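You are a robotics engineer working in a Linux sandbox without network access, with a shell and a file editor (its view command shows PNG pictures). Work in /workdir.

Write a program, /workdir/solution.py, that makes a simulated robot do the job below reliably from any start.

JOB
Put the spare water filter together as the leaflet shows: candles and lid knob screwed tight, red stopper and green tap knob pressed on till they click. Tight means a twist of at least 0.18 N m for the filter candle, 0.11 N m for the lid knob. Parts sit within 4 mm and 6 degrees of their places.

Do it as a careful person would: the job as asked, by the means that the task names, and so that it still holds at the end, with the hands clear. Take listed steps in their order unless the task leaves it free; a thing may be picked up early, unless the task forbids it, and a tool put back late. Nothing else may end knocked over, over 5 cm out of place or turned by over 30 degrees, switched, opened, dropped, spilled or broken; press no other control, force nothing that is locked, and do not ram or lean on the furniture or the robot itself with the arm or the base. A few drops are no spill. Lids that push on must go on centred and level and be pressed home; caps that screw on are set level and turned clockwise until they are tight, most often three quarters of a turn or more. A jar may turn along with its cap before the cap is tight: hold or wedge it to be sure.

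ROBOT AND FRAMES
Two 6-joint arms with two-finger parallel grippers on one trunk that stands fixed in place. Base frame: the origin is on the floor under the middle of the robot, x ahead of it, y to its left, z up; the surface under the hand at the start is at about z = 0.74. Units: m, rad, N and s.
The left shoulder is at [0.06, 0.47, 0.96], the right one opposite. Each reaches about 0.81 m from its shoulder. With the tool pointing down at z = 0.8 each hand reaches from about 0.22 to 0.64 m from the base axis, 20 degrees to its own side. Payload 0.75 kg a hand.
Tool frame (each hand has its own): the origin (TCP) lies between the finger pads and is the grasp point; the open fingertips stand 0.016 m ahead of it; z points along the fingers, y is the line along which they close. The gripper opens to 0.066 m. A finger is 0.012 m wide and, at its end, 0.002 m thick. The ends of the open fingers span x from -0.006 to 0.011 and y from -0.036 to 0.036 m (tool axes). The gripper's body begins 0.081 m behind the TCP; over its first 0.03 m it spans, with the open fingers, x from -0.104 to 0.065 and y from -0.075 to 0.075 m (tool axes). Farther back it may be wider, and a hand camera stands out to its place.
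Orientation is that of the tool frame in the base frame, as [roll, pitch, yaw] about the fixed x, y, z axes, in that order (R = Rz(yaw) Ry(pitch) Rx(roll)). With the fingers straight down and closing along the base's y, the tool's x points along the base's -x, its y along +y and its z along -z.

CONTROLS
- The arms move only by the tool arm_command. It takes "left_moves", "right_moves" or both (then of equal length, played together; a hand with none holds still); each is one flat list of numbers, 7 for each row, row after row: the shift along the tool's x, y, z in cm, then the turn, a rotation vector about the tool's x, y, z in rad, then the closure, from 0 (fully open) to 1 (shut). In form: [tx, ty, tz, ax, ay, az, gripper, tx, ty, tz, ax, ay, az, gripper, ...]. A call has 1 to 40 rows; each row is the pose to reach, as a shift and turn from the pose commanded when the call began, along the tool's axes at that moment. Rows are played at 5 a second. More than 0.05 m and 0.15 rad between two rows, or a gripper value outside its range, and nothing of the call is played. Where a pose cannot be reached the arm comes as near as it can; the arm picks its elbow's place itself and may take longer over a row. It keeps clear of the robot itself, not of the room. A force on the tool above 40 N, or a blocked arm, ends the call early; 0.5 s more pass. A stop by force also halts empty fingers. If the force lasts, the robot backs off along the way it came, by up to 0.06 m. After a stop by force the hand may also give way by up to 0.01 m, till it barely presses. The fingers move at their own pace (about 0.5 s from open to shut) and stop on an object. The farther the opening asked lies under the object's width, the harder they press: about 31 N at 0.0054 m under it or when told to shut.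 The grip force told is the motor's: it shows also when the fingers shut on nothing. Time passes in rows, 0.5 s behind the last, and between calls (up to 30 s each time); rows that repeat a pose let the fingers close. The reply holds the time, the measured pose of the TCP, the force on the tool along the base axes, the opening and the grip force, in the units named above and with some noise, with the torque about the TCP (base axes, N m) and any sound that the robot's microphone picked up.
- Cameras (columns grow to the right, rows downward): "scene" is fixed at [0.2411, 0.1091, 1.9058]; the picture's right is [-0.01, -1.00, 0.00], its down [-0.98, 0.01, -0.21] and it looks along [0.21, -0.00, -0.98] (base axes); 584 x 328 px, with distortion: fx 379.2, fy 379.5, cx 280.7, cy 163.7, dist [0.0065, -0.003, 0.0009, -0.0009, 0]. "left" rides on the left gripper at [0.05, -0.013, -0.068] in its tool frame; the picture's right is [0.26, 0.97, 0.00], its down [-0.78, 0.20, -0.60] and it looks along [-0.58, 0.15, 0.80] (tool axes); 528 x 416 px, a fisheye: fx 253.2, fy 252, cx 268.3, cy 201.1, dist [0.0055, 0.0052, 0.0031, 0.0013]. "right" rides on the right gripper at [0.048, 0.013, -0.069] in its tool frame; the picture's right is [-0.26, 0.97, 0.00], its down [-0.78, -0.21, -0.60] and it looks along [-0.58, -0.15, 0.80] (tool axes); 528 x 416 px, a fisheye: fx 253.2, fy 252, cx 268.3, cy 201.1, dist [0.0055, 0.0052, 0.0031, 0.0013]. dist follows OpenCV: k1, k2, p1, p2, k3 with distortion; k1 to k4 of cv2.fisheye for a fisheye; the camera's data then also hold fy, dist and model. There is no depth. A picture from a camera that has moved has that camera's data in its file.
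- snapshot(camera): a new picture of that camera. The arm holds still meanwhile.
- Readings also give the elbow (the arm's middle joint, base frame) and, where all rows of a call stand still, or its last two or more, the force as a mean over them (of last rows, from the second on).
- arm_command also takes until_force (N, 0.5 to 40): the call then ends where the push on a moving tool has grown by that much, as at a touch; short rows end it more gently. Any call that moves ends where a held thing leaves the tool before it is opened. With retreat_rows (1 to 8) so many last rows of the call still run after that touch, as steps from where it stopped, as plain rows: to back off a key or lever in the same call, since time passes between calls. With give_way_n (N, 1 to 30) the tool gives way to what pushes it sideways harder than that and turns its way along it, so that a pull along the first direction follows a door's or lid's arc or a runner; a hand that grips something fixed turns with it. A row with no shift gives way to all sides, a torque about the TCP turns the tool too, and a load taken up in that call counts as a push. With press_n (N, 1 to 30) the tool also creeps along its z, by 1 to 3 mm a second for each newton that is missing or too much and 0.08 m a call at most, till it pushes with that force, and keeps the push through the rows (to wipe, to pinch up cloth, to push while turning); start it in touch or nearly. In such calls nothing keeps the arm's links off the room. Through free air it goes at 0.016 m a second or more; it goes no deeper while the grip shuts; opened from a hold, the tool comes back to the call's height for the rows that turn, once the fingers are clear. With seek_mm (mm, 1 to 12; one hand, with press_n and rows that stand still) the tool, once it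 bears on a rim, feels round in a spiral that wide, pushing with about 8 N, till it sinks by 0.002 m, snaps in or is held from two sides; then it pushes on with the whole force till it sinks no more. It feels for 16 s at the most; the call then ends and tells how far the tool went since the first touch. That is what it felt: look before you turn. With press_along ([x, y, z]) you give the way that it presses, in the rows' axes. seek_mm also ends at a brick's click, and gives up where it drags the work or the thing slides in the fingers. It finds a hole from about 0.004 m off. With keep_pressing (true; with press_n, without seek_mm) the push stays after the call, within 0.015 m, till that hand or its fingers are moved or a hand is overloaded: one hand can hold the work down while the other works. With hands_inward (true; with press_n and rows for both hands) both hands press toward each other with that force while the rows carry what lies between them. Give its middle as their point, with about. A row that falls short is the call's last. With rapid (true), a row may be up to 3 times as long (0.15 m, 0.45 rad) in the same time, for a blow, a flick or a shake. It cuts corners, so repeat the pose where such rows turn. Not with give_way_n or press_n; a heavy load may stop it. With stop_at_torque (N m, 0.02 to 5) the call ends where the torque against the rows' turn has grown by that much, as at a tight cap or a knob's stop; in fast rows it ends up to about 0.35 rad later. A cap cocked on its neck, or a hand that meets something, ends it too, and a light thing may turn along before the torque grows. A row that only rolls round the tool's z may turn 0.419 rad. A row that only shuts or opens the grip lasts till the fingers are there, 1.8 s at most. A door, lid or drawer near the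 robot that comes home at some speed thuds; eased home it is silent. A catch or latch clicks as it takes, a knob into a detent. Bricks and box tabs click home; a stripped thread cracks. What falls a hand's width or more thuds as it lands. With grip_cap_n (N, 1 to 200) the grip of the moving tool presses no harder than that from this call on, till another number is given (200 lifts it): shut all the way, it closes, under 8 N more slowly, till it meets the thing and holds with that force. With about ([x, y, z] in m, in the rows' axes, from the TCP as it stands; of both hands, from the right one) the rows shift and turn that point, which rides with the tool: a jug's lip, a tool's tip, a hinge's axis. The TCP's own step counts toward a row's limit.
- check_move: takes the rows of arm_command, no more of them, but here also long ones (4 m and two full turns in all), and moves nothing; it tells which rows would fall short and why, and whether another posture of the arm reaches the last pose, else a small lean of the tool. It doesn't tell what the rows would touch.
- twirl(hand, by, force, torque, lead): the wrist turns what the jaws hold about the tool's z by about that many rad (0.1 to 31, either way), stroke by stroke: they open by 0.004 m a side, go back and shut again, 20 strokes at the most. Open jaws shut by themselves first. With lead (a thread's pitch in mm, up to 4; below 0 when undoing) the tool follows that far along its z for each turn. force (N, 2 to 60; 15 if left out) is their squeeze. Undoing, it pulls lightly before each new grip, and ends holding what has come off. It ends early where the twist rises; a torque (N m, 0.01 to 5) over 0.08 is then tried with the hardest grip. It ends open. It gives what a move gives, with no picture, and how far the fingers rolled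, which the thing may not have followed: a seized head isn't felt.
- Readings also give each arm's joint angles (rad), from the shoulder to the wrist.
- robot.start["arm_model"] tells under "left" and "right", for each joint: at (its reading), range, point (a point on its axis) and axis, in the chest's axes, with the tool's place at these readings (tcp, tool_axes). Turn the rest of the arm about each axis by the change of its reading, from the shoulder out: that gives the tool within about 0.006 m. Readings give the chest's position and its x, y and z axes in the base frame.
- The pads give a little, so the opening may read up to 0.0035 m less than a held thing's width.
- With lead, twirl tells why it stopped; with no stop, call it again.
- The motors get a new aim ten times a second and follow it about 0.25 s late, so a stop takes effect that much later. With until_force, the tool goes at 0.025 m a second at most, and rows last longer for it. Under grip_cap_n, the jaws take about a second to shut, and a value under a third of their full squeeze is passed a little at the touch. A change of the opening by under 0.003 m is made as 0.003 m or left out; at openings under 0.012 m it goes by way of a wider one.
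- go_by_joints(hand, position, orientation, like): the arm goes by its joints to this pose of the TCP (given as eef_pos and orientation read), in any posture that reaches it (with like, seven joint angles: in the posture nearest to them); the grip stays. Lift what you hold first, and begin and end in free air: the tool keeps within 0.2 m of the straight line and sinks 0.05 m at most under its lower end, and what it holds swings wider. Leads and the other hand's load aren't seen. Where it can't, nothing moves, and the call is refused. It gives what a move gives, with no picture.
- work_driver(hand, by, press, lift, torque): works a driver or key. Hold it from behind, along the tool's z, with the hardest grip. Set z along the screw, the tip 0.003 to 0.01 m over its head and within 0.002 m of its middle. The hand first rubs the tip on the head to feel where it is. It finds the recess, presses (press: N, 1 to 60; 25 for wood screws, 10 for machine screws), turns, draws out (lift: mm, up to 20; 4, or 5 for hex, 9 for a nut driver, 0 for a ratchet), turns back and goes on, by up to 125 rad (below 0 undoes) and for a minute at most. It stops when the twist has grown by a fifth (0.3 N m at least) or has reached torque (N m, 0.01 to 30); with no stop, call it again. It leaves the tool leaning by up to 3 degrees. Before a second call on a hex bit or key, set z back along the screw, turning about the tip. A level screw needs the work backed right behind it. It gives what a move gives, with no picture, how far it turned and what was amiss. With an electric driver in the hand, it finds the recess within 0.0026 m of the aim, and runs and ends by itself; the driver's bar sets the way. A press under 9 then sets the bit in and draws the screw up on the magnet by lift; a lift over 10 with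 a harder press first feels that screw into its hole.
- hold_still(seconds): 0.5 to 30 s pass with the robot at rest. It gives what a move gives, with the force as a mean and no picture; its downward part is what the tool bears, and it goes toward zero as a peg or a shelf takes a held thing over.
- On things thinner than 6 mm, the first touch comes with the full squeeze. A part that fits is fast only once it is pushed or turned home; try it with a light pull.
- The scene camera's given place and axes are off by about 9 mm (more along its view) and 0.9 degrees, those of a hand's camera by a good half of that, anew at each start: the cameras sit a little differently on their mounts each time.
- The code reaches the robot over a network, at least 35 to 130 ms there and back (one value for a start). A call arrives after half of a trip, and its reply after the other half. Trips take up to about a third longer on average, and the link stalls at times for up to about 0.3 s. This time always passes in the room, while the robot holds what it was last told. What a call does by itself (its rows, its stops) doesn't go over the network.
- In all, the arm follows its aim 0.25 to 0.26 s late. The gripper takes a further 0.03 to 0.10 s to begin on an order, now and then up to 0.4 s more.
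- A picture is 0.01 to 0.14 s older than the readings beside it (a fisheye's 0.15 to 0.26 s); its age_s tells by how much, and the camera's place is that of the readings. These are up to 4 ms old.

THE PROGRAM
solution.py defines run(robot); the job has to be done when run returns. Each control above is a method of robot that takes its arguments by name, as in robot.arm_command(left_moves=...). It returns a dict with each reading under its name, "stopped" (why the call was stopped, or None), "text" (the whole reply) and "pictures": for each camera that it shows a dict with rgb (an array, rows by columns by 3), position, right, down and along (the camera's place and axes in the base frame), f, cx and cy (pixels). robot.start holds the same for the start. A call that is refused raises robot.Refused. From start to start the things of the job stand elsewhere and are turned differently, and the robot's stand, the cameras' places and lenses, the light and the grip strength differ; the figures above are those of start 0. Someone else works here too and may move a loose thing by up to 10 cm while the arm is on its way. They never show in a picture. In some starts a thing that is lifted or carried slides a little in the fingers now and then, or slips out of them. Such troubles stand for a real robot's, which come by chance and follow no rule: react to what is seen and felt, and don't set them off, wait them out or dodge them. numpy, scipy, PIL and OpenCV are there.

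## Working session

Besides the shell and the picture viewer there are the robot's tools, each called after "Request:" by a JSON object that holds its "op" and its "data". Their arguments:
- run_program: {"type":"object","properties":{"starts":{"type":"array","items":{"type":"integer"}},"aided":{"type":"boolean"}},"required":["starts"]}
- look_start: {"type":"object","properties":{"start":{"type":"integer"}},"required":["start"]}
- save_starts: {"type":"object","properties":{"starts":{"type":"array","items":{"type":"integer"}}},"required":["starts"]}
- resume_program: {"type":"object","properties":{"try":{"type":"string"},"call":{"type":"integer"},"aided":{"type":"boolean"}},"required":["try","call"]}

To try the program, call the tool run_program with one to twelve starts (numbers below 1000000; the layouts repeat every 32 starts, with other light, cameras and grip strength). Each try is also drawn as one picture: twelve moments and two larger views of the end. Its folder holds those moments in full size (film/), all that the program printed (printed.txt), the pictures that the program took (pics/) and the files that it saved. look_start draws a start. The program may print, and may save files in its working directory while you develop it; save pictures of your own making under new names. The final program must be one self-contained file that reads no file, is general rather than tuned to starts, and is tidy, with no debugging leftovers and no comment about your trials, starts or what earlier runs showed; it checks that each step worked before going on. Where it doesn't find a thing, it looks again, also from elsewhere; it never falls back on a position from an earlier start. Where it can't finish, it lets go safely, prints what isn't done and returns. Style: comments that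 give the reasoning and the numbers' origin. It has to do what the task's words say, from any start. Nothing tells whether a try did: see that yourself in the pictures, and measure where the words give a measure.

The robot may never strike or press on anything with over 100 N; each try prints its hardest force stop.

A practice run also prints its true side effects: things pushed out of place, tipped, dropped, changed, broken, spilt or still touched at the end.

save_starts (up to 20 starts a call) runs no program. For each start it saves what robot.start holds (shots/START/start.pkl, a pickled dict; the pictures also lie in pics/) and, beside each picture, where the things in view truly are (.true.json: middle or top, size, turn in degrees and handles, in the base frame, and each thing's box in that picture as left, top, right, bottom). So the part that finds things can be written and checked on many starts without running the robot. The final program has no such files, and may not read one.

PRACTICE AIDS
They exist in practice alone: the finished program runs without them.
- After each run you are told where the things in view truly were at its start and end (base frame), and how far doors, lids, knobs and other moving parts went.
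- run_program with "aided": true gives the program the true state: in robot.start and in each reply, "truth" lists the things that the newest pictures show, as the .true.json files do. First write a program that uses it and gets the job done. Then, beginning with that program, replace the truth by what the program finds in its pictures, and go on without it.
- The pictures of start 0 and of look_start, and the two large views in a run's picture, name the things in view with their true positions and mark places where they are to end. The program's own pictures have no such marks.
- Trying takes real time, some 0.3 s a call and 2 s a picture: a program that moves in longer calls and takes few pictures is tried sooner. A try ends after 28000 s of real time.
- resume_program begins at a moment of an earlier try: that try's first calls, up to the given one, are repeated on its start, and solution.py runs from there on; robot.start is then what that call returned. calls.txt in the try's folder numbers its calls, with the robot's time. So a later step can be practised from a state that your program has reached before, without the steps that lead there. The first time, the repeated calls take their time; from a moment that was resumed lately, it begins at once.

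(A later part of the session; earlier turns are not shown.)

```bash
cd /workdir; ls runs; for r in runs/019* runs/021*; do echo == $r; grep -v '^  *\^' $r/log.txt | sed 's/F \[[^]]*\]//' | cut -c1-170 | awk 'NR<=34' ; done; cat exp/e12.py | head -60
```

```text
003_start3
004_start8
005_start8
006_start27
006_start4
006_start8
007_start8
008_start8
009_start8
010_start0
010_start10
010_start13
010_start17
010_start24
010_start29
010_start3
010_start6
010_start7
010_start8
011_start13
011_start3
012_start13
012_start3
013_start13
013_start3
014_start13
015_start13
016_start13
017_start0
017_start10
017_start13
017_start3
018_start11
018_start12
018_start3
018_start6
019_start3
020_start3
021_start3
== runs/019_start3
[324] resumed 018_start3/ck_candleset.pkl
[324] begin q5 -1.287 lag 0.019 T 0.02  tool [ 480.8 -218.6  816.9] w 31.7 [ 490. -250.] -90.0 | [-30. -12.  50.] y36 t0
[324] {'at': [0.87249, 0.08063, 0.0, 1.38457, -0.0014, 1.68965, 0.869], 'range': [[-3.05433, 3.05433], [-1.81514, 1.22173], [0.0, 0.0], [0.03491, 3.10669], [-3.05433, 3.0
[325] push q5 -1.284 lag -0.001 T 0.02  tool [ 481.  -218.6  816.5] w 31.7 [ 490. -250.] -90.0 | [-30. -12.  49.] y36 t0
[326]  q5 -0.991 lag 0.049 T 0.00  tool [ 480.7 -218.8  816.4] w 31.7 [ 490. -250.] -90.0 | [-30. -12.  49.] y19 t0
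[327]  q5 -0.692 lag 0.057 T 0.04  tool [ 480.4 -218.7  816.4] w 31.7 [ 490. -250.] -90.0 | [-30. -12.  49.] y2 t0
[328]  q5 -0.393 lag 0.059 T 0.07  tool [ 480.3 -218.7  816. ] w 31.7 [ 490. -250.] -90.0 | [-30. -12.  49.] y-15 t0
[329]  q5 -0.087 lag 0.019 T 0.04  tool [ 480.  -218.6  816. ] w 31.7 [ 489. -250.] -90.0 | [-30. -12.  49.] y-33 t0
[330]  q5 0.204 lag 0.083 T 0.06  tool [ 479.9 -218.5  815.9] w 31.7 [ 489. -250.] -90.0 | [-30. -12.  49.] y-49 t0
[331]  q5 0.245 lag 0.078 T 0.05  tool [ 479.8 -218.5  815.8] w 31.7 [ 489. -250.] -90.0 | [-30. -12.  49.] y-52 t0
[332]  q5 0.294 lag 0.014 T 0.01  tool [ 479.6 -218.3  816.2] w 31.7 [ 489. -250.] -90.0 | [-30. -12.  49.] y-54 t0
[333]  q5 0.587 lag 0.059 T 0.01  tool [ 479.4 -218.1  816.1] w 31.7 [ 489. -250.] -91.0 | [-30. -13.  49.] y-70 t0
[334]  q5 0.883 lag 0.086 T 0.01  tool [ 479.1 -217.9  816.1] w 31.7 [ 488. -250.] -91.0 | [-30. -12.  49.] y-87 t0
[335]  q5 0.935 lag 0.005 T 0.03  tool [ 478.8 -217.8  815.8] w 31.7 [ 488. -250.] -92.0 | [-30. -12.  49.] y271 t0
[336]  q5 1.229 lag 0.044 T 0.04  tool [ 478.6 -217.4  815.7] w 31.7 [ 487. -250.] -92.0 | [-30. -12.  49.] y254 t0
[337]  q5 1.528 lag 0.057 T 0.02  tool [ 478.7 -217.4  815.6] w 31.7 [ 487. -250.] -92.0 | [-30. -12.  49.] y237 t0
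[338]  q5 1.826 lag 0.067 T 0.01  tool [ 478.7 -217.4  815.5] w 31.7 [ 487. -250.] -92.0 | [-30. -12.  49.] y220 t0
[339]  q5 2.123 lag 0.087 T 0.06  tool [ 478.7 -217.5  815.4] w 31.7 [ 487. -251.] -92.0 | [-31. -12.  49.] y203 t0
[340]  q5 2.170 lag 0.042 T 0.04  tool [ 478.6 -217.4  815.4] w 31.7 [ 487. -251.] -92.0 | [-31. -12.  49.] y200 t0
[341]  q5 2.468 lag 0.053 T 0.08  tool [ 478.8 -217.7  815.3] w 31.7 [ 486. -251.] -93.0 | [-30. -12.  49.] y184 t0
[342]  q5 2.772 lag 0.028 T 0.04  tool [ 478.8 -217.9  815.3] w 31.7 [ 486. -251.] -93.0 | [-30. -13.  48.] y167 t0
[344] open q5 2.770 lag 0.034 T 0.02  tool [ 478.4 -218.4  815.4] w 39.8 [ 485. -251.] -93.0 | [-30. -13.  48.] y167 t0
[348] back q5 -2.596 lag -0.031 T -0.02  tool [ 478.3 -217.2  824. ] w 39.8 [ 485. -251.] -93.0 | [-30. -13.  48.] y167 t0
[349] shut q5 -2.604 lag 0.028 T -0.05  tool [ 478.4 -217.2  824.1] w 32.4 [ 485. -250.] -92.0 | [-30. -12.  49.] y166 t0
[350] push q5 -2.603 lag 0.020 T 0.03  tool [ 478.3 -217.5  824.1] w 32.4 [ 485. -250.] -92.0 | [-30. -12.  48.] y166 t0
[351]  q5 -2.309 lag 0.061 T 0.03  tool [ 478.4 -217.6  824.1] w 32.4 [ 485. -250.] -92.0 | [-30. -12.  48.] y150 t0
[352]  q5 -2.015 lag 0.103 T 0.07  tool [ 478.5 -217.7  824. ] w 32.4 [ 485. -250.] -92.0 | [-30. -12.  48.] y133 t0
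[353]  q5 -1.967 lag 0.048 T 0.01  tool [ 478.4 -217.7  824. ] w 32.4 [ 485. -250.] -92.0 | [-30. -12.  48.] y130 t0
[354]  q5 -1.671 lag 0.080 T 0.04  tool [ 478.4 -217.7  824. ] w 32.4 [ 485. -250.] -93.0 | [-30. -13.  48.] y114 t0
[355]  q5 -1.631 lag 0.075 T 0.02  tool [ 478.4 -217.7  824. ] w 32.4 [ 485. -250.] -93.0 | [-30. -13.  48.] y112 t0
[356]  q5 -1.592 lag 0.082 T 0.08  tool [ 478.3 -217.6  824. ] w 32.4 [ 485. -250.] -93.0 | [-30. -13.  48.] y109 t0
[357]  q5 -1.554 lag 0.097 T 0.05  tool [ 478.3 -217.5  824. ] w 32.4 [ 484. -250.] -93.0 | [-30. -12.  48.] y107 t0
[358]  q5 -1.515 lag 0.106 T 0.09  tool [ 478.2 -217.5  824. ] w 32.4 [ 484. -250.] -93.0 | [-30. -12.  48.] y105 t0
[359]  q5 -1.471 lag 0.080 T 0.09  tool [ 478.2 -217.4  823.9] w 32.4 [ 484. -250.] -93.0 | [-30. -12.  48.] y103 t0
== runs/021_start3
[324] resumed 018_start3/ck_candleset.pkl
[325]    >> arm_command {'stop_at_torque': 0.15} stopped in row 5 (right hand): the torque grew by the amount asked
[325]  q5 -0.636 lag 0.000 T -0.07  tool [ 480.1 -219.1  816. ] w 31.7 [ 489. -251.] -91.0 | [-30. -13.  49.] y0 t0
[326]    >> arm_command {'stop_at_torque': 0.15} stopped in row 5 (right hand): the torque grew by the amount asked
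[326]  q5 0.030 lag 0.000 T 0.03  tool [ 479.2 -219.   816.3] w 31.7 [ 488. -251.] -91.0 | [-30. -12.  49.] y-38 t0
[327]    >> arm_command {'stop_at_torque': 0.15} stopped in row 4 (right hand): the torque grew by the amount asked
[327]  q5 0.138 lag 0.000 T 0.01  tool [ 479.  -218.9  816.5] w 31.7 [ 488. -251.] -91.0 | [-30. -12.  49.] y-44 t0
[328]    >> arm_command {'stop_at_torque': 0.15} stopped in row 4 (right hand): the torque grew by the amount asked
[328]  q5 0.446 lag 0.000 T -0.05  tool [ 478.5 -219.1  816.1] w 31.7 [ 487. -252.] -93.0 | [-30. -13.  49.] y-60 t0
[329]  q5 2.237 lag 0.062 T 0.05  tool [ 477.5 -218.8  815.7] w 31.7 [ 484. -253.] -95.0 | [-30. -13.  49.] y200 t0
[330]  q5 2.691 lag 0.065 T 0.07  tool [ 477.  -220.2  815.4] w 31.7 [ 482. -254.] -97.0 | [-30. -13.  48.] y176 t0
[337] shut q5 -2.601 lag 0.005 T -0.04  tool [ 475.  -222.2  827. ] w 32.9 [ 480. -255.] -97.0 | [-30. -12.  49.] y176 t0
[338]  q5 -0.807 lag 0.052 T 0.02  tool [ 477.4 -220.6  826.4] w 32.9 [ 482. -254.] -98.0 | [-30. -12.  48.] y74 t0
[339]  q5 0.992 lag 0.054 T 0.04  tool [ 478.9 -220.1  825.6] w 32.9 [ 483. -253.] -97.0 | [-30. -12.  48.] y-30 t0
[340]  q5 2.690 lag 0.069 T 0.07  tool [ 478.6 -220.   825.1] w 32.9 [ 484. -253.] -97.0 | [-30. -12.  47.] y232 t0
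[346] shut q5 -2.596 lag -0.029 T -0.03  tool [ 478.7 -219.6  824.7] w 33.1 [ 484. -253.] -97.0 | [-30. -12.  47.] y232 t0
[347]  q5 -0.808 lag 0.056 T 0.04  tool [ 478.8 -219.7  824.2] w 33.1 [ 484. -253.] -97.0 | [-30. -12.  47.] y130 t0
[348]  q5 0.997 lag 0.024 T 0.00  tool [ 478.6 -219.1  823.9] w 32.9 [ 484. -253.] -97.0 | [-31. -12.  47.] y27 t0
[349]  q5 2.692 lag 0.056 T 0.01  tool [ 479.2 -218.9  823.4] w 33.1 [ 483. -252.] -98.0 | [-30. -11.  46.] y-70 t0
[355] shut q5 -2.597 lag -0.021 T -0.02  tool [ 479.4 -218.7  823.3] w 32.2 [ 484. -252.] -98.0 | [-31. -12.  46.] y-69 t0
[356]  q5 -2.407 lag 0.051 T 0.02  tool [ 479.6 -218.8  823.2] w 32.2 [ 483. -252.] -98.0 | [-31. -11.  46.] y-80 t0
[357]  q5 -2.207 lag 0.051 T 0.05  tool [ 479.6 -219.   823.1] w 32.2 [ 484. -252.] -98.0 | [-31. -12.  46.] y269 t0
[358]  q5 -2.007 lag 0.046 T 0.04  tool [ 479.5 -219.1  823. ] w 32.2 [ 484. -252.] -98.0 | [-31. -12.  46.] y257 t0
[359]  q5 -1.805 lag 0.035 T 0.06  tool [ 479.5 -219.1  823. ] w 32.2 [ 484. -252.] -98.0 | [-31. -12.  46.] y245 t0
[360]  q5 -1.609 lag 0.065 T 0.06  tool [ 479.4 -219.1  822.9] w 32.2 [ 484. -252.] -98.0 | [-31. -12.  46.] y234 t0
[361]  q5 -1.406 lag 0.043 T 0.04  tool [ 479.3 -219.2  822.9] w 32.2 [ 484. -252.] -98.0 | [-31. -12.  46.] y223 t0
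[362]  q5 -1.207 lag 0.052 T 0.07  tool [ 479.2 -219.2  822.7] w 32.2 [ 484. -252.] -98.0 | [-31. -12.  46.] y211 t0
[363]  q5 -1.010 lag 0.072 T 0.06  tool [ 479.4 -219.   822.6] w 32.2 [ 484. -251.] -98.0 | [-30. -12.  46.] y200 t0
[364]  q5 -0.802 lag 0.017 T 0.01  tool [ 479.2 -218.9  822.6] w 32.2 [ 484. -251.] -98.0 | [-30. -12.  46.] y188 t0
[365]  q5 -0.606 lag 0.040 T 0.05  tool [ 479.1 -218.8  822.4] w 32.2 [ 484. -251.] -98.0 | [-30. -12.  46.] y177 t0
[366]  q5 -0.407 lag 0.047 T 0.04  tool [ 479.  -218.7  822.5] w 32.2 [ 484. -251.] -98.0 | [-30. -12.  45.] y165 t0
[367]  q5 -0.199 lag -0.004 T 0.03  tool [ 478.9 -218.5  822.4] w 32.2 [ 484. -251.] -98.0 | [-30. -12.  45.] y154 t0
[368]  q5 -0.003 lag 0.022 T 0.00  tool [ 478.5 -218.2  822.5] w 32.2 [ 484. -251.] -98.0 | [-30. -12.  45.] y142 t0
[369]  q5 0.198 lag 0.013 T 0.03  tool [ 478.5 -218.   822.6] w 32.2 [ 484. -251.] -98.0 | [-30. -12.  45.] y131 t0
def stack_log(job, base=CHAMBER):
    tt = job.link.reply['truth']; c = truth_of(base, tt)
    if not c: return log('   no base in truth')
    C = from_truth(c[0]).T
    log('   STACK', C[:3, 3], c[0]['yaw'], c[0]['tilt'], *[f"| {t['name']} {(apply(inv(C), t['centre']) / MM).round(1)} y{t['yaw']:.0f} t{t['tilt']}" for t in tt if t['name'] in NAMES and t is not c[0] and norm((t['centre'] - C[:3, 3])[:2]) < 0.07])
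def fetch(job, kind, seat, depth):
    t = min([t for t in job.things(kind) if not t.fitted], key=lambda t: norm(t.middle - SHOULDER['right'])); arm = None
    while not arm: arm = job.move(t, seat)
    seat = job.hover(arm, seat, depth); stack_log(job); T = seat.T @ inv(t.T)
    arm.settle(shift(z=depth + 0.004) @ T); arm.trim(t.T[:3, 3], seat.T[:3, 3]); stack_log(job)
    log('   HEIGHT', job.lower(arm, shift(z=-0.008) @ T, depth + 0.012) - 0.008); stack_log(job); return arm, seat
def leave(job, arm, seat):
    arm.held.fitted = True; job.let_go(arm, seat.T); job.look(arm); stack_log(job)
def s_chamber(job):
    ch = job.one(CHAMBER); views = job.views_of(apply(ch.T, [0, 0, 0.01]), 2, 0.2); job.sighted(ch, views); log('turn', find_turn(views, ch, job.world)); job.sighted(ch, views); ch.fitted = True
def s_seal(job, k): leave(job, *fetch(job, SEAL, Seat(job.one(CHAMBER), SOCKETS[k] @ shift(z=-0.0025)), 0.008))
def s_candle_set(job, k): fetch(job, CANDLE, Seat(job.one(CHAMBER), SOCKETS[k] @ shift(z=-0.001)), 0.012)
def s_twirl(job):
    arm = job.arms[1]
    for k in range(4):
        r = job.link.call('twirl', hand='right', by=3.0, force=20, torque=0.25, lead=2); log(arm.tool[:3, 3], arm.reading('wrist_force'), arm.width)
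        job.link.call('snapshot', camera='right'); job.link.call('hold_still', seconds=0.5); stack_log(job)
STEPS = [('survey', Job.survey), ('chamber', s_chamber), ('seal0', lambda j: s_seal(j, 0)), ('seal1', lambda j: s_seal(j, 1)), ('candleset', lambda j: s_candle_set(j, 0)), ('twirl', s_twirl)]
def run(robot):
    job = begin(robot); names = [n for n, _ in STEPS]
    try:
        for name, step in STEPS[names.index(job.stage) + 1 if job.stage else 0:]:
            step(job); checkpoint(job, name)
    except Exception: log(traceback.format_exc())
```

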